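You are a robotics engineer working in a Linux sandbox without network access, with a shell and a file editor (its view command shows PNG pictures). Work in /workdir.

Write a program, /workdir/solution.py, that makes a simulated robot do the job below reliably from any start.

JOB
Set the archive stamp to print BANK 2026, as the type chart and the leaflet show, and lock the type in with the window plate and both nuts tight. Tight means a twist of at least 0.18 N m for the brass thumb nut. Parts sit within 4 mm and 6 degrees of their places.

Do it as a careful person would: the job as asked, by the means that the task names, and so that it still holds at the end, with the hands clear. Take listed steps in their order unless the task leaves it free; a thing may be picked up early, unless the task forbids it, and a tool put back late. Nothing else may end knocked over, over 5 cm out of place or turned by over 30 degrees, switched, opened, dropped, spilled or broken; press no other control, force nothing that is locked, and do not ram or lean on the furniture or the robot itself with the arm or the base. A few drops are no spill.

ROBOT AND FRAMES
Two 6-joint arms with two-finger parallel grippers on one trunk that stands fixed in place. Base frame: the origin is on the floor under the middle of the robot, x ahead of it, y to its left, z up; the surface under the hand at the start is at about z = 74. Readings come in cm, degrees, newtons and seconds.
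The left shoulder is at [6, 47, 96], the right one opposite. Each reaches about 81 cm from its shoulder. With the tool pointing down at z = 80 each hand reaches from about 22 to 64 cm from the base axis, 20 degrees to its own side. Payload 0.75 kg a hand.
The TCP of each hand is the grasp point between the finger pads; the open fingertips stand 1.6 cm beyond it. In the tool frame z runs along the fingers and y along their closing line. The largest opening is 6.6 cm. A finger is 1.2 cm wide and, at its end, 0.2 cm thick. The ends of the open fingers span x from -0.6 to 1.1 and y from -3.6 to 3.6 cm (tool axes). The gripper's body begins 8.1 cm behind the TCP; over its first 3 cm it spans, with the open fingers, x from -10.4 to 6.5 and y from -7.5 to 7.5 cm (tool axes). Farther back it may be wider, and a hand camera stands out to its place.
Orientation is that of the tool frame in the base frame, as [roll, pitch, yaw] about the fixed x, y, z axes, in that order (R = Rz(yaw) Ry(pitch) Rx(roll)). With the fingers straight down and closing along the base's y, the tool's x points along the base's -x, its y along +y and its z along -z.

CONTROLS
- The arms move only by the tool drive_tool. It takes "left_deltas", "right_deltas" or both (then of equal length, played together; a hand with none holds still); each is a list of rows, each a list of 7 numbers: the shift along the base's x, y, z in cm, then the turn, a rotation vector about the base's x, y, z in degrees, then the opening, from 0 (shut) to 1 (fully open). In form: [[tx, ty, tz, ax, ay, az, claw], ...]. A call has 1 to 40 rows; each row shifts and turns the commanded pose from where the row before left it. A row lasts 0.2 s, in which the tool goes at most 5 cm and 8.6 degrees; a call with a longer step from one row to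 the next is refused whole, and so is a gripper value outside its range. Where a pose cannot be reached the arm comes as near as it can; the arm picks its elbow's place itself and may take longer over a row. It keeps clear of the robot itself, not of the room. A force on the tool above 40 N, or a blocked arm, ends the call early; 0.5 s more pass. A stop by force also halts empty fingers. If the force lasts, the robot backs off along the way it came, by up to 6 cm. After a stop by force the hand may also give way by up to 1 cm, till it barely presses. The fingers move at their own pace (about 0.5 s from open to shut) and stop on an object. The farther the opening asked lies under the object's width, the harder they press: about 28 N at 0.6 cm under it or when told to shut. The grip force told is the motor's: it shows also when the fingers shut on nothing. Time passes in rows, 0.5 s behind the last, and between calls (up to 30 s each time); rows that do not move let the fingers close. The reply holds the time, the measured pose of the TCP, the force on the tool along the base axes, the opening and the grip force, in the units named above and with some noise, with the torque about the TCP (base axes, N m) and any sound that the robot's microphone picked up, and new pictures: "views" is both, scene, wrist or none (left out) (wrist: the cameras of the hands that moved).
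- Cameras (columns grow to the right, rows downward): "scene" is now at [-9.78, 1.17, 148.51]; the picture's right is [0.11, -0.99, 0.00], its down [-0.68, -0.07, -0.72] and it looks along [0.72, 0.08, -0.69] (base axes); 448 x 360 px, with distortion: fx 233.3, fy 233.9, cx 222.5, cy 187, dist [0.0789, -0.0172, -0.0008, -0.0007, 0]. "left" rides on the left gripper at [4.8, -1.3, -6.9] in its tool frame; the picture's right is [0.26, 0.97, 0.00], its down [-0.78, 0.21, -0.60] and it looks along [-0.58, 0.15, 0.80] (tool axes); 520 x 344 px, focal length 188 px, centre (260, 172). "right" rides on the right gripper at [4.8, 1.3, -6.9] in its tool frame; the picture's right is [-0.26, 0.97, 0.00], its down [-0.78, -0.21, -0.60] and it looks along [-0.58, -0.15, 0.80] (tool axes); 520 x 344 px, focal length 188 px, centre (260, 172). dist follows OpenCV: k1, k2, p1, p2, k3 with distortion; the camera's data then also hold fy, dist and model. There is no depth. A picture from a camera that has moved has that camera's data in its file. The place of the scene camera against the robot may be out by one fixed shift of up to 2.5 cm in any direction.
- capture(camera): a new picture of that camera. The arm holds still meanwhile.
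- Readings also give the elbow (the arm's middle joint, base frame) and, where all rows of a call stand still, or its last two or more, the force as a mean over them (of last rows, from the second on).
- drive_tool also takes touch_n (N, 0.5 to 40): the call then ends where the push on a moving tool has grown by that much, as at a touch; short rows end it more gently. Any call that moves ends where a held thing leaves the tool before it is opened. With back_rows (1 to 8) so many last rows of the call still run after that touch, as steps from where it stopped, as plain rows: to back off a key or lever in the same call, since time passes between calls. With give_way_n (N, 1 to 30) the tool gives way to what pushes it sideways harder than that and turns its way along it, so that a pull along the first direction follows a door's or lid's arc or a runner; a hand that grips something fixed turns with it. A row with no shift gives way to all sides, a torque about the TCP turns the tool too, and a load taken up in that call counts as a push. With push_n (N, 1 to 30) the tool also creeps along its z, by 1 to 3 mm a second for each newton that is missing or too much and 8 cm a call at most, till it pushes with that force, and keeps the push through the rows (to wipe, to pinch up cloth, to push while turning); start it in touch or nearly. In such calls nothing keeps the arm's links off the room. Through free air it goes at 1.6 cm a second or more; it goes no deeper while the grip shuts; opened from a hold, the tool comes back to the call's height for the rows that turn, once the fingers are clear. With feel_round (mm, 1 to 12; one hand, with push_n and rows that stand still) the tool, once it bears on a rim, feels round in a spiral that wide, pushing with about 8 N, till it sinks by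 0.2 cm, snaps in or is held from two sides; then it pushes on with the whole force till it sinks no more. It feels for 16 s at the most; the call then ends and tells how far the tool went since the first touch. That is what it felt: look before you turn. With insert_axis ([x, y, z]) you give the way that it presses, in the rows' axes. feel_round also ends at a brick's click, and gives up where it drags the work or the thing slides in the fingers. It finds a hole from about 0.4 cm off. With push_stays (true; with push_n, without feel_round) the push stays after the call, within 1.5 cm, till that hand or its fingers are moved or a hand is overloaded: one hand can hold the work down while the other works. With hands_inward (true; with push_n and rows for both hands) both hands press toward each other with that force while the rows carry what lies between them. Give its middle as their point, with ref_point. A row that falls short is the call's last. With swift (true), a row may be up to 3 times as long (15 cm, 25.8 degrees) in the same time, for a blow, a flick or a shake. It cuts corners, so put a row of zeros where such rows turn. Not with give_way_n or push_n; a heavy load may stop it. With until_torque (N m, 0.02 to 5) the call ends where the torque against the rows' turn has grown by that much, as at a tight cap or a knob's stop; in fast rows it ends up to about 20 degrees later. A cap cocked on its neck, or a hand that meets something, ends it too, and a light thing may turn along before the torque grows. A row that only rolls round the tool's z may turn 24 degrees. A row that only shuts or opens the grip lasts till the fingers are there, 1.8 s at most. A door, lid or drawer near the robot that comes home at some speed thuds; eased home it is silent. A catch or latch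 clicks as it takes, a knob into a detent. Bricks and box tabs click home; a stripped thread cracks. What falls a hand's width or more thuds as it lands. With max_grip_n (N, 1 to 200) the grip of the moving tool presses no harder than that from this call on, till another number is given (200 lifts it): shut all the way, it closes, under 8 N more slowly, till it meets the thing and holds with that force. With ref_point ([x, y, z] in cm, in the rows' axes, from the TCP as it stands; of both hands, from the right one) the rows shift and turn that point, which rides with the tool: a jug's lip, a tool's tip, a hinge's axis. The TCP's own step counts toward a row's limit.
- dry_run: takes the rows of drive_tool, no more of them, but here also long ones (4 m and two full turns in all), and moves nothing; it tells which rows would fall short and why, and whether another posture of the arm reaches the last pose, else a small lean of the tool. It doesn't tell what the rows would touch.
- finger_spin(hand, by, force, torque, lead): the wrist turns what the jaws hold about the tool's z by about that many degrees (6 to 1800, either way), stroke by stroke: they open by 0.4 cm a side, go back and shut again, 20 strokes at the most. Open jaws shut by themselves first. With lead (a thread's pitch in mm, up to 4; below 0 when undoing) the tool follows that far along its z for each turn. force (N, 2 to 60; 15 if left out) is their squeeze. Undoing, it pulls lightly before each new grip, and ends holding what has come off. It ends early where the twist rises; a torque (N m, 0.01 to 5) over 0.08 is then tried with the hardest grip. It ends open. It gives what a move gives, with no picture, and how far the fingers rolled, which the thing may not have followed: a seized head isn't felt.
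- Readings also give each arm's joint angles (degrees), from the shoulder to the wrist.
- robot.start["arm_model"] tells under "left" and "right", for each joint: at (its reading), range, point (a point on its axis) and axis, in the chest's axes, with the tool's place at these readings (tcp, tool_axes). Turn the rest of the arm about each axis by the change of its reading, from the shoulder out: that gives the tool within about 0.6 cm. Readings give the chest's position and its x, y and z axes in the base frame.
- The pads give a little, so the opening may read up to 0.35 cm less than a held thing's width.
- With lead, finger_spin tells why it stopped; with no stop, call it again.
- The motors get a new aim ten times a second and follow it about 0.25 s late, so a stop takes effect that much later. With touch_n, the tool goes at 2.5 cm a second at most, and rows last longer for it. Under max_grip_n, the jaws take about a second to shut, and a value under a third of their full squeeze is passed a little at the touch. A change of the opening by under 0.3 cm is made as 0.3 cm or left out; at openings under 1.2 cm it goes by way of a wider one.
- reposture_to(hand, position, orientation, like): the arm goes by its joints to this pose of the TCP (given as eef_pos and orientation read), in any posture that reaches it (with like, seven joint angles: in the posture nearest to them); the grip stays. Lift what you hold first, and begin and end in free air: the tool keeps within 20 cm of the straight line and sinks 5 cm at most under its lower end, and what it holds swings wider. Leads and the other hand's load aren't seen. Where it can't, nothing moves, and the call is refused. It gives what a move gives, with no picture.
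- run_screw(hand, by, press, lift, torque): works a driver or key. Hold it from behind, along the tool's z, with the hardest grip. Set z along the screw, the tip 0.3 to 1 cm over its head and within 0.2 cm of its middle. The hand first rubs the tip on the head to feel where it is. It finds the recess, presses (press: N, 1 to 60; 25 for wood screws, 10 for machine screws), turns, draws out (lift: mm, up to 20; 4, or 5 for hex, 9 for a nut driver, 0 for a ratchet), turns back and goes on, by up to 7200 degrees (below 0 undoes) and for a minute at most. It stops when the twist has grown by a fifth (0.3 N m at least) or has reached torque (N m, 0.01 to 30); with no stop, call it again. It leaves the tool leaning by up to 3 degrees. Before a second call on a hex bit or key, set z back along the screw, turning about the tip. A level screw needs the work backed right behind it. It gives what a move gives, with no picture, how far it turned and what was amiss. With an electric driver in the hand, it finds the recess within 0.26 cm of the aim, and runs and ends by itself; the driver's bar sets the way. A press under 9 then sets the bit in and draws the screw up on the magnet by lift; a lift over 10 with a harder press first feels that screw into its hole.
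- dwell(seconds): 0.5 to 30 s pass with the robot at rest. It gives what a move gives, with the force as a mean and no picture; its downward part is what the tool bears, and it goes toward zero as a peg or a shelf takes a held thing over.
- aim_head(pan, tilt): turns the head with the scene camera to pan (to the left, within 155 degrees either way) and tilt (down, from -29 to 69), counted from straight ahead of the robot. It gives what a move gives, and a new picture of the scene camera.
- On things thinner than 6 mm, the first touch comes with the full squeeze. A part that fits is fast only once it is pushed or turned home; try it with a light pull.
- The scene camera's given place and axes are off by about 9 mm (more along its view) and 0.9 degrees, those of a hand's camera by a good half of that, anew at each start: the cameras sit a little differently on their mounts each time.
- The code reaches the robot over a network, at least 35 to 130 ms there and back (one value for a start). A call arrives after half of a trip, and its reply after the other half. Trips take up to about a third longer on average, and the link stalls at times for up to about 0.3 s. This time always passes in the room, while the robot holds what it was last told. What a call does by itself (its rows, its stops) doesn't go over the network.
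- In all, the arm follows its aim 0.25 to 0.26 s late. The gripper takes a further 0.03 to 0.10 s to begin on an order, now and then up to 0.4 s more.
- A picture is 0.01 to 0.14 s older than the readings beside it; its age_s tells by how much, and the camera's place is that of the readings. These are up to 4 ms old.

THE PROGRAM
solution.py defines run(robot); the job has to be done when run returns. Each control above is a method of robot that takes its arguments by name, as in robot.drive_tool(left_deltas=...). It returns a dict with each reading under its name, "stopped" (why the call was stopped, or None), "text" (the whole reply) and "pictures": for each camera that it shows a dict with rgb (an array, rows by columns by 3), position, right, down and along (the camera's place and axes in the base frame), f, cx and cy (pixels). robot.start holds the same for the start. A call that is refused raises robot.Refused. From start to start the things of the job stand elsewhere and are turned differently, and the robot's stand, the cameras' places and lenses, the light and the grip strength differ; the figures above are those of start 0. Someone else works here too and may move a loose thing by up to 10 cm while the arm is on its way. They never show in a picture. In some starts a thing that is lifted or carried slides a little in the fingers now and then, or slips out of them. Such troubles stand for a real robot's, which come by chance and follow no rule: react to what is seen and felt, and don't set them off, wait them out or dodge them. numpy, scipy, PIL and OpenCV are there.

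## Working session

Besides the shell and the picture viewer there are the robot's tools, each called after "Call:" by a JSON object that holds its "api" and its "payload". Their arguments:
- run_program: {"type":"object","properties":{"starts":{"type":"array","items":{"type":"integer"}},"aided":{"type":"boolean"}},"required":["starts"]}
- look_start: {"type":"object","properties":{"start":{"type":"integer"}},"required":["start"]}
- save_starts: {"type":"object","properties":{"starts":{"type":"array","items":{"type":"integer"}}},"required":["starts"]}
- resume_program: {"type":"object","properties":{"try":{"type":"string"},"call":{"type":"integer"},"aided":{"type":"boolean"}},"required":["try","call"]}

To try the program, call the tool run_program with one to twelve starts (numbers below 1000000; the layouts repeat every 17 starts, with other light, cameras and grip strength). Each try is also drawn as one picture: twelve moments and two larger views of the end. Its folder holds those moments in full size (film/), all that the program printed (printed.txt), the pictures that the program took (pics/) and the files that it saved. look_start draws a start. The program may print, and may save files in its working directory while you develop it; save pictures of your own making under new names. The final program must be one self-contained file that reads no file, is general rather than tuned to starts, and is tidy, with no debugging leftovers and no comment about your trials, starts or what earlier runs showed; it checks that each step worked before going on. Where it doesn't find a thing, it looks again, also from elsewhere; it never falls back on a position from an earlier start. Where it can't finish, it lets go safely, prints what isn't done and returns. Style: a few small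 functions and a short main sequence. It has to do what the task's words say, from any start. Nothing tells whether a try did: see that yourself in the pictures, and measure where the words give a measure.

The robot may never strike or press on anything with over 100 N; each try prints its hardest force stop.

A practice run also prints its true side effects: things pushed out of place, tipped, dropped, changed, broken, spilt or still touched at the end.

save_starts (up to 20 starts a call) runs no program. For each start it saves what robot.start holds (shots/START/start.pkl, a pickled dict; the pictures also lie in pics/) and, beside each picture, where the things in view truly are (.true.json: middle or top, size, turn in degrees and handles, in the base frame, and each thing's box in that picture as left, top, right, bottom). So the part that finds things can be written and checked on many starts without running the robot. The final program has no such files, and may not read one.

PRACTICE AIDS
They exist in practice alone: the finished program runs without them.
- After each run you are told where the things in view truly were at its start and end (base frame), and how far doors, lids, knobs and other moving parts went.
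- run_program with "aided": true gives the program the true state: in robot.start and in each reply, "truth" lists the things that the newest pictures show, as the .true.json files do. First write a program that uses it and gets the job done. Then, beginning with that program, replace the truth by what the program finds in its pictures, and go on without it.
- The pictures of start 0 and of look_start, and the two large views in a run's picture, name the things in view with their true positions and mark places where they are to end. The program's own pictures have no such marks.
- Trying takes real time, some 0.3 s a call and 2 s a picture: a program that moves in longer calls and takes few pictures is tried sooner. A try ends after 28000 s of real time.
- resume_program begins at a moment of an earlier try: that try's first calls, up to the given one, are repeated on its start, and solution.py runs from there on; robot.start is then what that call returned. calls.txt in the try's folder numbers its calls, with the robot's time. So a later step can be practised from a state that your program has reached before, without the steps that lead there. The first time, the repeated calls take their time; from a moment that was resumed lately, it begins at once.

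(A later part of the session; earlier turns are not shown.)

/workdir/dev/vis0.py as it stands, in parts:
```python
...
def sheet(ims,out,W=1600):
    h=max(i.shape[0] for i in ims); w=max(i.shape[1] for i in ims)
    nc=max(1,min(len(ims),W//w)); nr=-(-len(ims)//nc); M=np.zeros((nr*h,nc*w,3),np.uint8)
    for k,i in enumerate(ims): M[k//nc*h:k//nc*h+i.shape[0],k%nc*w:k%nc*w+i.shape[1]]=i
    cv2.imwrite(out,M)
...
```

Call:
{"api": "run_program", "payload": {"starts": [1,2,6,9], "aided": true}}

```text
start 1: the program ran to its end; ended at 84 s after 60 calls; force stops 0; side effects: none; picture: runs/007_start1/film.png
truly, at the start (base frame, cm): letter b type middle [47.7, 35.8, 75.3], turned -91.0 degrees; letter a type middle [33.2, -3.8, 75.3], turned -100.0 degrees; letter n type middle [48.7, 46.7, 75.3], turned -67.0 degrees; letter k type middle [56.9, -23.4, 75.3], turned -55.0 degrees; type spacer middle [44.8, 31.9, 75.0], turned -102.0 degrees; figure two type middle [55.4, -3.1, 75.3], turned -77.0 degrees; figure nought type middle [37.2, 25.3, 75.3], turned -75.0 degrees; figure two type middle [42.4, 47.1, 75.3], turned -81.0 degrees; figure six type middle [41.2, -12.6, 75.3], turned -79.0 degrees; window plate middle [56.0, 35.7, 75.5], turned -89.0 degrees; brass thumb nut middle [60.6, 1.9, 74.5], turned 121.0 degrees; brass thumb nut middle [57.7, -12.1, 74.5], turned 94.0 degrees; figure five type middle [43.0, 36.5, 75.3], turned -86.0 degrees; plate rest middle [56.0, 35.7, 74.6], turned -89.0 degrees; stamp block middle [45.0, 10.0, 76.6], turned -90.0 degrees; letter x type middle [49.0, -16.5, 75.3], turned -97.0 degrees
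truly, at the end (base frame, cm): letter b type middle [47.7, 35.8, 75.3], turned -91.0 degrees; letter a type middle [33.2, -3.8, 75.3], turned -100.0 degrees; letter n type middle [48.7, 46.7, 75.3], turned -67.0 degrees; letter k type middle [56.9, -23.4, 75.3], turned -55.0 degrees; type spacer middle [44.8, 31.9, 75.0], turned -102.0 degrees; figure two type middle [55.4, -3.1, 75.3], turned -77.0 degrees; figure nought type middle [37.2, 25.3, 75.3], turned -75.0 degrees; figure two type middle [42.4, 47.1, 75.3], turned -81.0 degrees; figure six type middle [41.2, -12.6, 75.3], turned -79.0 degrees; window plate middle [56.0, 35.7, 75.5], turned -89.0 degrees; brass thumb nut middle [60.6, 1.9, 74.5], turned 121.0 degrees; brass thumb nut middle [57.7, -12.1, 74.5], turned 94.0 degrees; stamp block middle [45.0, 10.0, 76.6], turned -90.0 degrees; figure five type middle [43.0, 36.5, 75.3], turned -86.0 degrees; plate rest middle [56.0, 35.7, 74.6], turned -89.0 degrees; letter x type middle [49.0, -16.5, 75.3], turned -97.0 degrees
9  0.00  0.13 -0.40 -0.30 -0.10] sag [-0.35 -1.29 -0.53  0.82  0.23 -0.56] fr [ 0.15  1.09  0.36  0.19  0.13  0.30] F [5.1, -5.9, -5.3]
l [45.00  4.00 82.00] err [ 0.06  0.04  0.01 -0.20 -0.20  0.10] sag [-0.32 -1.51 -0.21  0.80 -0.09 -0.48] fr [ 0.13  1.19  0.22  0.18  0.08  0.26] F [17.0, -19.8, -3.5]
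down
l [45.00  4.00 81.00] err [ 0.05 -0.18  0.04  0.00 -0.20 -0.10] sag [-0.29 -1.65  0.06  0.80 -0.35 -0.50] fr [ 0.13  1.25  0.34  0.18  0.20  0.25] F [-16.6, 17.1, 0.6]
l [45.00  8.00 82.00] err [ 0.02 -0.14 -0.18  0.30 -0.00  0.00] sag [-0.29 -1.65  0.06  0.80 -0.35 -0.50] fr [ 0.13  1.25  0.34  0.18  0.20  0.25] F [-14.1, 14.9, 0.4]
l [45.00  8.00 82.00] err [ 0.05  0.04 -0.12  0.30  0.10 -0.00] sag [-0.42 -1.18 -0.56  0.98 -0.03 -0.68] fr [ 0.14  1.28  0.38  0.19  0.21  0.26] F [-13.9, 14.3, 1.4]
down
l [45.00  8.00 81.00] err [-0.10  0.19 -0.19  0.10  0.30  0.10] sag [-0.41 -1.03 -0.75  1.05  0.14 -0.70] fr [ 0.14  1.35  0.46  0.22  0.29  0.27] F [-5.8, 5.7, 2.8]
l [45.00 12.00 82.00] err [ 0.00  0.10 -0.19  0.20 -0.10  0.20] sag [-0.41 -1.03 -0.75  1.05  0.14 -0.70] fr [ 0.14  1.35  0.46  0.22  0.29  0.27] F [-12.0, 11.5, 1.8]
l [45.00 12.00 82.00] err [ 0.11  0.06  0.09 -0.00 -0.00  0.20] sag [-0.41 -0.97 -0.54  1.24 -0.08 -0.93] fr [ 0.14  1.36  0.45  0.21  0.30  0.29] F [2.2, -2.3, 4.0]
l [45.00 12.00 82.00] err [ 0.01 -0.06  0.23 -0.40 -0.10 -0.10] sag [-0.35 -0.97 -0.63  1.24  0.00 -0.96] fr [ 0.11  1.36  0.41  0.21  0.26  0.30] F [-5.6, 4.0, 2.7]
l [45.00 12.00 82.00] err [-0.09 -0.05 -0.01 -0.20  0.10 -0.10] sag [-0.33 -1.12 -0.55  1.13 -0.07 -0.85] fr [ 0.12  1.29  0.38  0.16  0.23  0.25] F [11.1, -10.1, -4.4]
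l [45.00 12.00 82.00] err [-0.07  0.03 -0.18  0.10  0.10 -0.20] sag [-0.34 -1.17 -0.46  1.02 -0.15 -0.78] fr [ 0.12  1.31  0.42  0.21  0.26  0.28] F [15.0, -13.7, -2.9]
l [45.00 12.00 82.00] err [ 0.14 -0.02  0.22  0.20 -0.20  0.20] sag [-0.36 -1.12 -0.38  1.02 -0.21 -0.70] fr [ 0.11  1.29  0.45  0.20  0.29  0.32] F [7.9, -6.6, 1.9]
down
l [45.00 12.00 81.00] err [-0.05  0.00 -0.06 -0.10 -0.00 -0.10] sag [-0.37 -1.10 -0.62  1.16  0.00 -0.86] fr [ 0.11  1.29  0.35  0.15  0.20  0.25] F [-11.9, 10.6, 3.0]
l [45.00 16.00 82.00] err [-0.02 -0.04 -0.08 -0.10  0.10  0.00] sag [-0.37 -1.10 -0.62  1.16  0.00 -0.86] fr [ 0.11  1.29  0.35  0.15  0.20  0.25] F [-11.4, 8.8, 1.6]
down
l [45.00 16.00 81.00] err [-0.01  0.12 -0.22  0.20  0.10 -0.10] sag [-0.36 -1.02 -0.63  1.04 -0.05 -0.79] fr [ 0.11  1.29  0.35  0.15  0.20  0.24] F [2.1, -1.9, 4.8]

start 2: the program ran to its end; ended at 82 s after 55 calls; force stops 0; side effects: none; picture: runs/007_start2/film.png
truly, at the start (base frame, cm): letter b type middle [37.7, 28.3, 75.3], turned -84.0 degrees; letter a type middle [35.1, -1.1, 75.3], turned -104.0 degrees; letter n type middle [35.6, 38.7, 75.3], turned -67.0 degrees; letter k type middle [54.4, -25.7, 75.3], turned -101.0 degrees; type spacer middle [31.3, 29.4, 75.0], turned -105.0 degrees; figure two type middle [35.2, -17.1, 75.3], turned -87.0 degrees; figure nought type middle [36.8, 20.6, 75.3], turned -120.0 degrees; figure two type middle [50.9, 41.2, 75.3], turned -96.0 degrees; figure six type middle [38.4, -9.1, 75.3], turned -63.0 degrees; window plate middle [57.8, 29.5, 75.5], turned -86.0 degrees; brass thumb nut middle [63.5, -6.5, 74.5], turned 121.0 degrees; brass thumb nut middle [57.4, -7.9, 74.5], turned 121.0 degrees; figure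 five type middle [43.0, 36.5, 75.3], turned -86.0 degrees; plate rest middle [57.8, 29.5, 74.6], turned -86.0 degrees; stamp block middle [45.0, 10.0, 76.6], turned -90.0 degrees; letter x type middle [49.0, -16.5, 75.3], turned -97.0 degrees
truly, at the end (base frame, cm): letter b type middle [37.7, 28.3, 75.3], turned -84.0 degrees; letter a type middle [35.1, -1.1, 75.3], turned -104.0 degrees; letter n type middle [35.6, 38.7, 75.3], turned -67.0 degrees; letter k type middle [54.4, -25.7, 75.3], turned -101.0 degrees; type spacer middle [31.3, 29.4, 75.0], turned -105.0 degrees; figure two type middle [35.2, -17.1, 75.3], turned -87.0 degrees; figure nought type middle [36.8, 20.6, 75.3], turned -120.0 degrees; figure two type middle [50.9, 41.2, 75.3], turned -96.0 degrees; figure six type middle [38.4, -9.1, 75.3], turned -63.0 degrees; window plate middle [57.8, 29.5, 75.5], turned -86.0 degrees; brass thumb nut middle [63.5, -6.5, 74.5], turned 121.0 degrees; brass thumb nut middle [57.4, -7.9, 74.5], turned 121.0 degrees; stamp block middle [45.0, 10.0, 76.6], turned -90.0 degrees; plate rest middle [57.8, 29.5, 74.6], turned -86.0 degrees; figure five type middle [43.0, 36.5, 75.3], turned -86.0 degrees; letter x type middle [49.0, -16.5, 75.3], turned -97.0 degrees
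r [ 0.02 -0.02 -0.12 -0.10  0.00  0.20] sag [-0.37 -0.46 -0.97  0.65  0.33 -0.44] fr [ 0.15  1.04  0.40  0.22  0.20  0.18] F [-6.5, 7.4, -4.6]
down
l [45.00  4.00 81.00] err [ 0.11  0.02 -0.04  0.10  0.00  0.00] sag [-0.36 -0.42 -0.94  0.62  0.23 -0.51] fr [ 0.15  1.03  0.38  0.21  0.16  0.16] F [4.0, -3.9, 4.6]
l [45.00  8.00 82.00] err [ 0.11 -0.08 -0.09  0.10 -0.30  0.10] sag [-0.36 -0.42 -0.94  0.62  0.23 -0.51] fr [ 0.15  1.03  0.38  0.21  0.16  0.16] F [-15.1, 15.2, 1.0]
l [45.00  8.00 82.00] err [-0.15  0.08 -0.06  0.20  0.20  0.10] sag [-0.43 -0.20 -1.22  0.86  0.17 -0.73] fr [ 0.15  1.04  0.40  0.22  0.15  0.17] F [-4.5, 4.6, 2.6]
l [45.00  8.00 82.00] err [ 0.07  0.00 -0.04 -0.30 -0.20  0.10] sag [-0.45 -0.25 -1.07  0.86  0.20 -0.80] fr [ 0.16  1.02  0.34  0.22  0.16  0.20] F [-2.9, 3.2, -0.9]
down
l [45.00  8.00 81.00] err [ 0.08  0.01  0.02 -0.20 -0.20 -0.30] sag [-0.42 -0.32 -0.90  0.82 -0.06 -0.80] fr [ 0.15  1.03  0.41  0.21  0.08  0.20] F [-0.7, -0.4, 4.3]
l [45.00 12.00 82.00] err [-0.02  0.00 -0.09  0.10 -0.20  0.00] sag [-0.42 -0.32 -0.90  0.82 -0.06 -0.80] fr [ 0.15  1.03  0.41  0.21  0.08  0.20] F [-12.9, 12.0, 2.4]
down
l [45.00 12.00 81.00] err [-0.06  0.07 -0.10  0.20  0.10 -0.10] sag [-0.49 -0.33 -0.74  1.00 -0.28 -0.94] fr [ 0.15  1.03  0.40  0.21  0.09  0.21] F [3.0, -2.2, 5.1]
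l [45.00 16.00 82.00] err [-0.08 -0.05 -0.07 -0.10  0.10  0.10] sag [-0.49 -0.33 -0.74  1.00 -0.28 -0.94] fr [ 0.15  1.03  0.40  0.21  0.09  0.21] F [-12.2, 10.6, 2.8]
l [45.00 16.00 82.00] err [-0.05  0.23 -0.02  0.30  0.30 -0.30] sag [-0.53 -0.31 -0.65  0.88 -0.37 -1.00] fr [ 0.15  1.03  0.39  0.20  0.10  0.21] F [-0.2, 1.1, 3.4]
l [45.00 16.00 82.00] err [ 0.06  0.10  0.05  0.20  0.00 -0.20] sag [-0.46 -0.33 -0.59  0.90 -0.22 -0.81] fr [ 0.12  1.02  0.40  0.19  0.08  0.13] F [2.9, -3.2, 1.4]
l [45.00 16.00 82.00] err [ 0.17 -0.08  0.06 -0.30 -0.40  0.20] sag [-0.43 -0.33 -0.64  0.98 -0.11 -0.72] fr [ 0.14  1.02  0.38  0.18  0.13  0.16] F [-8.5, 5.6, -0.7]
l [45.00 16.00 82.00] err [-0.17  0.15 -0.21  0.10  0.20  0.10] sag [-0.41 -0.35 -0.66  0.98 -0.29 -0.79] fr [ 0.15  1.02  0.39  0.18  0.08  0.13] F [-9.8, 6.8, -2.4]
l [45.00 16.00 82.00] err [-0.13  0.04 -0.04  0.30  0.00 -0.20] sag [-0.39 -0.38 -0.40  0.96 -0.43 -0.81] fr [ 0.15  1.02  0.27  0.17  0.14  0.14] F [12.1, -10.3, -3.0]
down
l [45.00 16.00 81.00] err [ 0.02 -0.12 -0.07 -0.20 -0.00  0.00] sag [-0.46 -0.42 -0.30  1.08 -0.41 -0.85] fr [ 0.12  1.04  0.31  0.19  0.13  0.16] F [-0.8, 0.4, 4.3]

start 6: the program ran to its end; ended at 84 s after 59 calls; force stops 0; side effects: none; picture: runs/007_start6/film.png
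truly, at the start (base frame, cm): letter b type middle [51.1, 26.6, 75.3], turned -66.0 degrees; letter a type middle [56.3, 0.6, 75.3], turned -92.0 degrees; letter n type middle [35.1, 36.4, 75.3], turned -78.0 degrees; letter k type middle [49.5, -21.6, 75.3], turned -88.0 degrees; type spacer middle [36.3, 25.7, 75.0], turned -113.0 degrees; figure two type middle [41.2, -11.5, 75.3], turned -97.0 degrees; figure nought type middle [36.6, 31.8, 75.3], turned -115.0 degrees; figure two type middle [38.2, 45.7, 75.3], turned -73.0 degrees; figure six type middle [49.8, -12.0, 75.3], turned -108.0 degrees; window plate middle [58.9, 36.3, 75.5], turned -85.0 degrees; brass thumb nut middle [62.5, -4.0, 74.5], turned 71.0 degrees; brass thumb nut middle [56.0, -13.9, 74.5], turned 67.0 degrees; stamp block middle [45.0, 10.0, 76.6], turned -90.0 degrees; figure five type middle [43.0, 36.5, 75.3], turned -86.0 degrees; letter x type middle [49.0, -16.5, 75.3], turned -97.0 degrees; plate rest middle [58.9, 36.3, 74.6], turned -85.0 degrees
truly, at the end (base frame, cm): letter b type middle [51.1, 26.6, 75.3], turned -66.0 degrees; letter a type middle [56.3, 0.6, 75.3], turned -92.0 degrees; letter n type middle [35.1, 36.4, 75.3], turned -78.0 degrees; letter k type middle [49.5, -21.6, 75.3], turned -88.0 degrees; type spacer middle [36.3, 25.7, 75.0], turned -113.0 degrees; figure two type middle [41.2, -11.5, 75.3], turned -97.0 degrees; figure nought type middle [36.6, 31.8, 75.3], turned -115.0 degrees; figure two type middle [38.2, 45.7, 75.3], turned -73.0 degrees; figure six type middle [49.8, -12.0, 75.3], turned -108.0 degrees; window plate middle [58.9, 36.3, 75.5], turned -85.0 degrees; brass thumb nut middle [62.5, -4.0, 74.5], turned 71.0 degrees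; brass thumb nut middle [56.0, -13.9, 74.5], turned 67.0 degrees; stamp block middle [45.0, 10.0, 76.6], turned -90.0 degrees; figure five type middle [43.0, 36.5, 75.3], turned -86.0 degrees; plate rest middle [58.9, 36.3, 74.6], turned -85.0 degrees; letter x type middle [49.0, -16.5, 75.3], turned -97.0 degrees
r [-0.16 -0.14 -0.34  0.30  0.40  0.10] sag [-0.22 -1.78  0.18  0.72 -0.32 -0.37] fr [ 0.16  1.20  0.47  0.15  0.22  0.25] F [-15.0, 16.7, 0.7]
l [45.00  8.00 82.00] err [ 0.10  0.14 -0.12  0.10  0.10 -0.00] sag [-0.38 -1.27 -0.27  0.66  0.00 -0.58] fr [ 0.17  1.23  0.49  0.14  0.24  0.26] F [-14.1, 15.2, 1.4]
l [45.00  8.00 82.00] err [ 0.09  0.15 -0.11  0.10  0.20 -0.00] sag [-0.30 -1.20 -0.29  0.66  0.02 -0.50] fr [ 0.14  1.26  0.50  0.14  0.25  0.23] F [-7.7, 7.7, 2.1]
l [45.00  8.00 82.00] err [-0.02 -0.01  0.05 -0.10 -0.40 -0.00] sag [-0.20 -1.13 -0.33  0.63  0.08 -0.40] fr [ 0.18  1.29  0.52  0.14  0.27  0.27] F [-6.3, 3.9, 2.8]
down
l [45.00  8.00 81.00] err [ 0.03 -0.07 -0.03 -0.00 -0.30  0.00] sag [-0.25 -1.29 -0.06  0.73 -0.18 -0.48] fr [ 0.16  1.22  0.40  0.10  0.16  0.24] F [4.6, -2.9, 4.1]
l [45.00 12.00 82.00] err [ 0.02 -0.10  0.02 -0.00 -0.20  0.20] sag [-0.25 -1.29 -0.06  0.73 -0.18 -0.48] fr [ 0.16  1.22  0.40  0.10  0.16  0.24] F [-12.7, 12.3, 2.2]
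l [45.00 12.00 82.00] err [ 0.05  0.00  0.02  0.10 -0.20  0.00] sag [-0.34 -1.26 -0.16  0.84 -0.24 -0.78] fr [ 0.16  1.22  0.41  0.11  0.16  0.26] F [-11.6, 11.2, 2.1]
down
l [45.00 12.00 81.00] err [ 0.05  0.12 -0.16 -0.00  0.20 -0.20] sag [-0.36 -1.26 -0.18  0.94 -0.25 -0.84] fr [ 0.17  1.22  0.42  0.15  0.17  0.29] F [3.9, -3.2, 5.1]
l [45.00 16.00 82.00] err [ 0.10  0.08 -0.06  0.20  0.20  0.20] sag [-0.36 -1.26 -0.18  0.94 -0.25 -0.84] fr [ 0.17  1.22  0.42  0.15  0.17  0.29] F [-12.2, 9.5, 2.2]
l [45.00 16.00 82.00] err [-0.06  0.16 -0.05 -0.00  0.10 -0.20] sag [-0.26 -1.03 -0.50  0.97  0.06 -0.90] fr [ 0.17  1.24  0.44  0.15  0.15  0.29] F [-13.5, 10.4, 1.1]
l [45.00 16.00 82.00] err [-0.12  0.01 -0.14  0.10  0.10 -0.20] sag [-0.20 -1.11 -0.31  0.94 -0.02 -0.74] fr [ 0.18  1.20  0.35  0.16  0.11  0.22] F [14.6, -11.7, -3.7]
l [45.00 16.00 82.00] err [-0.09 -0.01 -0.10  0.10  0.10  0.10] sag [-0.24 -1.09 -0.21  0.95 -0.07 -0.69] fr [ 0.17  1.20  0.40  0.15  0.14  0.24] F [11.2, -9.0, -1.0]
l [45.00 16.00 82.00] err [ 0.06 -0.11  0.02 -0.10 -0.10  0.10] sag [-0.27 -1.06 -0.16  0.96 -0.08 -0.78] fr [ 0.17  1.19  0.42  0.15  0.14  0.20] F [-4.6, 4.1, -0.2]
l [45.00 16.00 82.00] err [-0.03  0.09  0.07 -0.00  0.00  0.20] sag [-0.30 -1.02 -0.27  0.95 -0.08 -0.84] fr [ 0.18  1.20  0.37  0.15  0.14  0.23] F [-13.3, 11.9, 1.5]
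down
l [45.00 16.00 81.00] err [ 0.02  0.06 -0.11  0.10  0.20 -0.00] sag [-0.27 -1.11 -0.16  0.95 -0.10 -0.91] fr [ 0.17  1.16  0.32  0.15  0.15  0.26] F [2.6, -2.6, 3.6]

start 9: the program ran to its end; ended at 89 s after 66 calls; force stops 0; side effects: none; picture: runs/007_start9/film.png
truly, at the start (base frame, cm): letter b type middle [49.0, 36.4, 75.3], turned -85.0 degrees; letter a type middle [30.3, 2.8, 75.3], turned -122.0 degrees; letter n type middle [33.9, 45.1, 75.3], turned -48.0 degrees; letter k type middle [42.7, -22.8, 75.3], turned -105.0 degrees; type spacer middle [33.9, 18.3, 75.0], turned -119.0 degrees; figure two type middle [36.7, -4.5, 75.3], turned -75.0 degrees; figure nought type middle [53.9, 29.9, 75.3], turned -72.0 degrees; figure two type middle [48.9, 30.9, 75.3], turned -91.0 degrees; figure six type middle [47.3, -9.2, 75.3], turned -67.0 degrees; window plate middle [60.6, 26.2, 75.5], turned -88.0 degrees; brass thumb nut middle [59.3, -4.4, 74.5], turned 85.0 degrees; brass thumb nut middle [67.4, -10.4, 74.5], turned 56.0 degrees; stamp block middle [45.0, 10.0, 76.6], turned -90.0 degrees; figure five type middle [43.0, 36.5, 75.3], turned -86.0 degrees; letter x type middle [49.0, -16.5, 75.3], turned -97.0 degrees; plate rest middle [60.6, 26.2, 74.6], turned -88.0 degrees
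truly, at the end (base frame, cm): letter b type middle [49.0, 36.4, 75.3], turned -85.0 degrees; letter a type middle [30.3, 2.8, 75.3], turned -122.0 degrees; letter n type middle [33.9, 45.1, 75.3], turned -48.0 degrees; letter k type middle [42.7, -22.8, 75.3], turned -105.0 degrees; type spacer middle [33.9, 18.3, 75.0], turned -119.0 degrees; figure two type middle [36.7, -4.5, 75.3], turned -75.0 degrees; figure nought type middle [53.9, 29.9, 75.3], turned -72.0 degrees; figure two type middle [48.9, 30.9, 75.3], turned -91.0 degrees; figure six type middle [47.3, -9.2, 75.3], turned -67.0 degrees; window plate middle [60.6, 26.2, 75.5], turned -88.0 degrees; brass thumb nut middle [59.3, -4.4, 74.5], turned 85.0 degrees; brass thumb nut middle [67.4, -10.4, 74.5], turned 56.0 degrees; stamp block middle [45.0, 10.0, 76.6], turned -90.0 degrees; plate rest middle [60.6, 26.2, 74.6], turned -88.0 degrees; figure five type middle [43.0, 36.5, 75.3], turned -86.0 degrees; letter x type middle [49.0, -16.5, 75.3], turned -97.0 degrees
] err [-0.04 -0.05  0.08 -0.10 -0.10  0.10] sag [-0.35 -1.09 -0.36  1.01 -0.11 -0.68] fr [ 0.09  1.24  0.41  0.15  0.24  0.23] F [2.6, -2.6, -3.7]
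down
l [45.00  8.00 81.00] err [-0.04 -0.12  0.10 -0.30  0.00  0.20] sag [-0.38 -1.17 -0.29  1.01 -0.17 -0.76] fr [ 0.10  1.26  0.45  0.15  0.27  0.26] F [-0.7, 1.7, 2.9]
l [45.00 12.00 82.00] err [ 0.07 -0.07 -0.01 -0.10 -0.20 -0.20] sag [-0.38 -1.17 -0.29  1.01 -0.17 -0.76] fr [ 0.10  1.26  0.45  0.15  0.27  0.26] F [-12.0, 10.5, 1.8]
l [45.00 12.00 82.00] err [-0.07  0.12 -0.01  0.10  0.00  0.00] sag [-0.41 -1.12 -0.36  1.06 -0.32 -0.64] fr [ 0.10  1.26  0.45  0.15  0.27  0.26] F [-12.5, 11.6, 2.7]
l [45.00 12.00 82.00] err [-0.11  0.10 -0.26  0.10  0.50  0.40] sag [-0.40 -1.22 -0.17  1.09 -0.39 -0.65] fr [ 0.10  1.22  0.37  0.15  0.30  0.25] F [14.8, -13.0, -3.1]
l [45.00 12.00 82.00] err [ 0.16 -0.12  0.20 -0.30 -0.50  0.10] sag [-0.35 -1.11 -0.13  0.97 -0.34 -0.73] fr [ 0.08  1.17  0.38  0.09  0.28  0.23] F [-2.6, 1.7, 2.5]
l [45.00 12.00 82.00] err [-0.01  0.03  0.13  0.20  0.00 -0.10] sag [-0.36 -1.19 -0.16  1.02 -0.48 -0.81] fr [ 0.08  1.14  0.37  0.08  0.25  0.26] F [0.0, -0.6, -6.4]
down
l [45.00 12.00 81.00] err [-0.14  0.01 -0.18  0.20  0.30 -0.10] sag [-0.38 -1.23 -0.22  1.10 -0.32 -0.81] fr [ 0.08  1.15  0.37  0.11  0.18  0.26] F [2.5, -2.2, 4.2]
l [45.00 16.00 82.00] err [-0.15  0.02 -0.29 -0.10  0.10  0.10] sag [-0.38 -1.23 -0.22  1.10 -0.32 -0.81] fr [ 0.08  1.15  0.37  0.11  0.18  0.26] F [-10.7, 9.9, 1.6]
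l [45.00 16.00 82.00] err [-0.03  0.15  0.03  0.20  0.20 -0.10] sag [-0.41 -1.19  0.21  0.97 -0.78 -0.86] fr [ 0.08  1.15  0.34  0.11  0.21  0.26] F [1.9, -2.5, 3.9]
l [45.00 16.00 82.00] err [ 0.19 -0.06  0.25 -0.10 -0.30  0.20] sag [-0.36 -1.22  0.23  0.98 -0.65 -0.78] fr [ 0.08  1.14  0.35  0.11  0.15  0.23] F [7.5, -7.8, -0.4]
l [45.00 16.00 82.00] err [-0.10  0.04 -0.14 -0.10 -0.00 -0.10] sag [-0.35 -1.26  0.06  1.04 -0.57 -0.88] fr [ 0.09  1.14  0.28  0.10  0.18  0.18] F [2.9, -2.4, -6.2]
l [45.00 16.00 82.00] err [-0.16  0.08 -0.33  0.20  0.40 -0.10] sag [-0.35 -1.30  0.28  1.00 -0.77 -0.81] fr [ 0.09  1.16  0.18  0.08  0.10  0.16] F [13.5, -10.5, -4.2]
l [45.00 16.00 82.00] err [ 0.01 -0.03 -0.04  0.30  0.20 -0.10] sag [-0.35 -1.18  0.37  0.95 -0.79 -0.75] fr [ 0.09  1.10  0.23  0.09  0.10  0.18] F [3.2, -2.4, 4.3]
down
l [45.00 16.00 81.00] err [-0.05  0.01  0.10  0.20  0.10  0.10] sag [-0.38 -1.05  0.16  1.01 -0.56 -0.76] fr [ 0.08  1.16  0.13  0.08  0.08  0.18] F [-3.3, 1.5, 4.5]
```

```bash
cd /workdir && head -c 6500 runs/007_start1/printed.txt; ls runs/007_start1 runs/007_start1/pics | head -60
```

```text
r [34.00 -13.00 88.00] err [ 0.15  0.11 -0.78 -0.70  0.60 -0.20] sag [ 0.00 -0.80 -0.30  0.00  0.00  0.00] fr [ 0.10  1.00  0.45  0.15  0.15  0.20] F [2.3, 2.8, 4.9]
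r [43.00 -13.00 88.00] err [-0.15  0.04 -0.03 -0.60  0.20  0.20] sag [-0.05  0.00 -0.92  0.01  0.16  0.10] fr [ 0.10  1.05  0.41  0.15  0.14  0.19] F [-12.7, -11.7, -1.1]
r [52.00 -13.00 88.00] err [ 0.24  0.14  0.26 -0.20 -0.20  0.00] sag [ 0.16  0.19 -1.21 -0.25  0.70  0.24] fr [ 0.09  1.06  0.43  0.16  0.17  0.18] F [-21.0, -14.4, -3.4]
r [57.90 -14.99 87.96] err [ 0.24  0.07  1.03  0.70 -1.49 -0.16] sag [ 0.22  0.88 -2.01 -0.47  1.50  0.32] fr [ 0.09  1.11  0.48  0.18  0.22  0.18] F [24.1, 14.3, -1.3]
r [63.89 -15.85 87.50] err [ 0.20  0.04  0.30  0.11 -0.22  0.09] sag [ 0.23  0.08 -1.41 -0.66  0.70  0.48] fr [ 0.09  1.16  0.52  0.18  0.27  0.17] F [-21.9, -11.1, -0.3]
r [44.74  0.11 87.84] err [-0.05  0.01 -0.05  0.23  0.43  0.18] sag [ 0.17  0.36 -2.21 -0.61  1.17  0.34] fr [ 0.09  1.17  0.57  0.18  0.24  0.18] F [-14.3, -18.0, -1.7]
stud
r [45.00 -1.30 86.00] err [ 0.09 -0.11  0.03 -0.17 -1.42 -0.06] sag [ 0.06  0.40 -2.22 -0.13  1.23  0.00] fr [ 0.08  1.17  0.57  0.15  0.25  0.16] F [-18.3, -19.9, -1.4]
r [45.00 -1.30 86.00] err [-0.03  0.00  0.10 -0.10 -0.43 -0.15] sag [ 0.28 -0.40 -1.42 -0.93  0.43  0.37] fr [ 0.08  1.12  0.52  0.10  0.20  0.13] F [20.0, 22.4, -0.5]
[49.34 -25.49 32.16  0.45 75.53 -0.37] 58.21144131928307
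r [45.00 -1.30 83.00] err [-0.08 -0.04 -0.41 -0.38  0.32 -0.10] sag [ 0.35 -0.56 -1.20 -1.13  0.27  0.53] fr [ 0.11  1.19  0.62  0.19  0.27  0.21] F [-18.3, -21.9, -1.4]
r [45.00 -1.30 83.00] err [-0.05 -0.03 -0.34 -0.23  0.20  0.30] sag [ 0.37 -0.30 -1.37 -1.14  0.40  0.60] fr [ 0.12  1.31  0.69  0.19  0.33  0.24] F [6.7, 6.5, 2.8]
r [45.00 -1.30 83.00] err [-0.04 -0.02 -0.30 -0.23  0.19 -0.00] sag [ 0.38 -0.14 -1.40 -1.13  0.41  0.47] fr [ 0.12  1.38  0.71  0.19  0.33  0.18] F [-1.9, -1.6, 3.5]
r [45.00 -1.30 83.00] err [-0.01 -0.08 -0.26 -0.23  0.19 -0.00] sag [ 0.38  0.05 -1.51 -1.13  0.47  0.47] fr [ 0.13  1.46  0.75  0.19  0.35  0.18] F [4.9, 4.2, 5.1]
r [45.00 -1.30 83.00] err [ 0.15  0.10  0.34  0.61 -0.52 -0.30] sag [ 0.36  0.17 -1.53 -1.13  0.50  0.45] fr [ 0.12  1.52  0.76  0.19  0.37  0.18] F [-5.9, -8.5, 2.3]
[49.55 -18.66 24.76  0.01 80.69 -0.25] 59.171909556320784
r [45.00 -1.30 82.00] err [ 0.09  0.11  0.27  0.00  0.00  0.00] sag [ 0.35 -0.10 -1.27 -1.13  0.15  0.57] fr [ 0.11  1.40  0.65  0.19  0.22  0.13] F [-19.2, -21.8, -0.2]
r [45.00 -1.30 82.00] err [ 0.07  0.14  0.50  0.15 -0.13  0.10] sag [ 0.35  0.18 -1.72 -1.13  0.60  0.57] fr [ 0.11  1.52  0.85  0.19  0.42  0.13] F [-8.1, -10.4, 0.5]
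r [45.00 -1.30 82.00] err [ 0.09  0.17  0.11  0.38 -0.33  0.10] sag [ 0.36  0.28 -2.17 -1.13  1.04  0.54] fr [ 0.11  1.57  1.05  0.19  0.61  0.12] F [-19.6, -21.9, -0.9]
r [45.00 -1.30 82.00] err [-0.25 -0.21  0.02 -0.38  0.33  0.10] sag [ 0.38  0.29 -2.29 -1.13  0.92  0.52] fr [ 0.11  1.57  1.10  0.19  0.56  0.12] F [-0.6, -0.2, 3.0]
r [45.00 -1.30 82.00] err [ 0.16  0.18  0.20  0.09 -0.21 -0.10] sag [ 0.40 -0.10 -1.84 -1.13  0.78  0.49] fr [ 0.12  1.40  0.90  0.19  0.62  0.13] F [21.6, 25.0, -2.2]
[49.48 -16.27 21.65  0.10 82.81 -0.13] 59.50261240677778
r [45.00 -1.30 81.00] err [ 0.20  0.20 -0.18  0.52 -0.31 -0.10] sag [ 0.42  0.27 -2.29 -1.18  1.23  0.56] fr [ 0.13  1.24  0.70  0.21  0.42  0.10] F [-9.1, -11.9, 0.7]
r [45.00 -1.30 81.00] err [ 0.04 -0.10 -0.01 -0.13 -0.15  0.20] sag [ 0.39  0.52 -2.62 -1.13  1.04  0.57] fr [ 0.12  1.34  0.85  0.19  0.34  0.11] F [-13.5, -16.9, 1.6]
[49.53 -12.62 15.89  0.20 85.73  0.22] 59.999360295480884
r [45.00 -1.30 82.00] err [ 0.11  0.07  0.40  0.17 -0.41  0.19] sag [ 0.38  0.37 -2.31 -1.22  0.89  0.48] fr [ 0.12  1.28  0.71  0.17  0.41  0.08] F [21.5, 24.5, -2.7]
r [45.00 -1.30 82.00] err [-0.31 -0.25 -1.37 -0.56  0.74 -0.09] sag [ 0.39  0.25 -2.43 -1.31  0.94  0.41] fr [ 0.12  1.33  0.66  0.21  0.39  0.11] F [4.0, 4.1, -3.3]
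r [45.00 -1.30 82.00] err [ 0.17  0.06  0.34  0.03 -0.42 -0.11] sag [ 0.40  0.23 -1.98 -1.22  0.49  0.45] fr [ 0.12  1.34  0.46  0.17  0.28  0.09] F [21.0, 24.6, -1.4]
r [45.00 -1.30 82.00] err [ 0.02  0.15  0.04  0.36 -0.04 -0.09] sag [ 0.40  0.29 -2.39 -1.36  0.70  0.52] fr [ 0.12  1.32  0.28  0.11  0.19  0.11] F [-18.8, -21.4, 0.2]
r [45.00 -1.30 82.00] err [ 0.03 -0.10  0.41 -0.08  0.07  0.20] sag [ 0.41  0.34 -2.52 -1.27  0.65  0.56] fr [ 0.12  1.34  0.33  0.08  0.17  0.12] F [2.7, 2.9, 1.7]
[49.60 -15.15 19.85 -0.01 83.20  0.30] 59.67436892119023
r [32.00 -30.00 92.00] err [-1.03 -0.39 -1.79 -0.81  1.90 -0.51] sag [ 0.37  0.20 -2.61 -1.27  0.91  0.43] fr [ 0.11  1.28  0.37  0.08  0.08  0.08] F [9.2, 6.7, -1.6]
r [32.00 -30.00 92.00] err [-0.55 -0.29 -0.51  0.10  0.60 -0.20] sag [ 0.54  0.94 -1.81 -0.96  0.11  0.88] fr [ 0.10  1.24  0.42  0.10  0.08  0.11] F [2.0, 0.3, 6.2]
l [34.00 33.00 88.00] err [-0.05  0.05 -0.38  0.20  0.40  0.20] sag [ 0.00 -0.80 -0.30  0.00  0.00  0.00] fr [ 0.10  1.00  0.45  0.15  0.15  0.20] F [0.7, 0.5, 4.8]
l [43.00 33.00 88.00] err [-0.06 -0.05  0.15 -0.00  0.20 -0.20] sag [ 0.03 -0.32 -0.20  0.00 -0.22 -0.13] fr [ 0.10  1.03  0.46  0.15  0.16  0.21] F [-11.7, 3.3, -0.2]
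l [52.00 33.00 88.00] err [ 0.03  0.11  0.21  0.20  0.00 -0.20] sag [-0.02 -0.40 -0.34 -0.07  0.15  0.02] fr [ 0.09  1.02  0.47  0.15  0.19  0.22] F [-14.1, 3.9, 0.7]
l [61.00 33.00 88.00] err [ 0.07  0.01  0.34  0.10 -0.30  0.30] sag [ 0.03 -0.50 -0.52  0.10  0.47  0.16] fr [ 0.10  1.02  0.48  0.14  0.21  0.23] F [-24.1, 5.9, -1.7]
l [47.00 10.00 88.00] err [-0.03 -0.12  0.09 -0.40  0.40 -0.10] sag [ 0.00 -0.66 -0.74  0.24  0.64 -0.12] fr [ 0.10  1.01  0.49  0.15  0.22  0.21] F [-16.7, 14.4, -1.5]
fine
l [45.00  4.00 82.00] err [ 0.01 -0.04  0.04  0.40 -1.30  0.00] sag [ 0.07 -0.54 -1.10 -0.22  0.90  0.11] fr [ 0.09  1.02  0.51  0.12  0.23  0.19] F [-17.1, 20.0, 0.1]
l [45.00  4.00 82.00] err [ 0.19 -0.18  0.80 -0.20 -0.90  0.10] sag [-0.28 -1.05 -0.30  0.58  0.10 -0.40] fr [ 0.11  0.98  0.46  0.08  0.18  0.23] F [21.4, -21.2, -3.2]
l [45.00  4.00 82.00] err [ 0.09  0.00  0.13 -0.40 -0.30 -0.10] sag [-0.35 -1.29 -0.53  0.82  0.23 -0.56] fr [ 0.15  1.09  0.36  0.19  0.13  0.30] F [5.1, -5.9, -5.3]
l [45.00  4.00 82.00] err [ 0.06  0.04  0.01 -0.20 -0.20  0.10] sag [-0.32 -1.51 -0.21  0.80 -0.09 -0.48] fr [ 0.13  1.19  0.22  0.18  0.08  0.26] F [17.0, -19.8, -3.5]
down
l [45.00  4.00 81.00] err [ 0.05 -0.18  0.04  0.00 -0.20 -0.10] sag [-0.29 -1.65  0.06  0.80 -0.35 -0.50] fr [ 0.13  1.25  0.34  0.18  0.20  0.25] F runs/007_start1:
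calls.txt
film
film.png
log.pkl
pics
printed.txt
solution.py

runs/007_start1/pics:
000_left.json
000_left.png
000_right.json
000_right.png
000_scene.json
000_scene.png
002_right.json
002_right.png
004_right.json
004_right.png
007_right.json
007_right.png
009_right.json
009_right.png
011_right.json
011_right.png
014_right.json
014_right.png
042_left.json
042_left.png
045_left.json
045_left.png
047_left.json
047_left.png
049_left.json
049_left.png
052_left.json
052_left.png
```

```bash
cd /workdir && cat > tmp/v1.py <<'E'
import sys,pickle,numpy as np,cv2
sys.path.insert(0,'dev')
from vis0 import sheet
ims=[]
for st in (1,2,6,9):
    S0,SH=pickle.load(open(f'runs/007_start{st}/log.pkl','rb'))
    for k in (1,3,7): ims.append(SH[k]['pic']['rgb'][...,::-1])
sheet(ims,'tmp/a.png')
print(SH[0]['truth'][:3]); print({k:v for k,v in SH[0]['pic'].items() if k!='rgb'})
E
python tmp/v1.py
```

```text
[{'name': 'letter b type', 'centre': [49.0, 36.4, 75.3], 'size': [1.8, 3.0, 2.6], 'yaw': -85.0, 'tilt': 0, 'foot_top_z': [74.0, 76.6]}, {'name': 'letter a type', 'centre': [30.3, 2.8, 75.3], 'size': [1.9, 3.0, 2.6], 'yaw': -122.0, 'tilt': 0, 'foot_top_z': [74.0, 76.6]}, {'name': 'letter n type', 'centre': [33.9, 45.1, 75.3], 'size': [1.9, 3.0, 2.6], 'yaw': -48.0, 'tilt': 0, 'foot_top_z': [74.0, 76.6]}]
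{'position': array([ 29.21, -11.84,  95.56]), 'right': array([0.2527, 0.9674, 0.0096]), 'down': array([ 0.7727, -0.2078,  0.5999]), 'along': array([ 0.5824, -0.1442, -0.8   ]), 'f': 188.1, 'cx': 260.0, 'cy': 172.0, 'age_s': 0.122}
```

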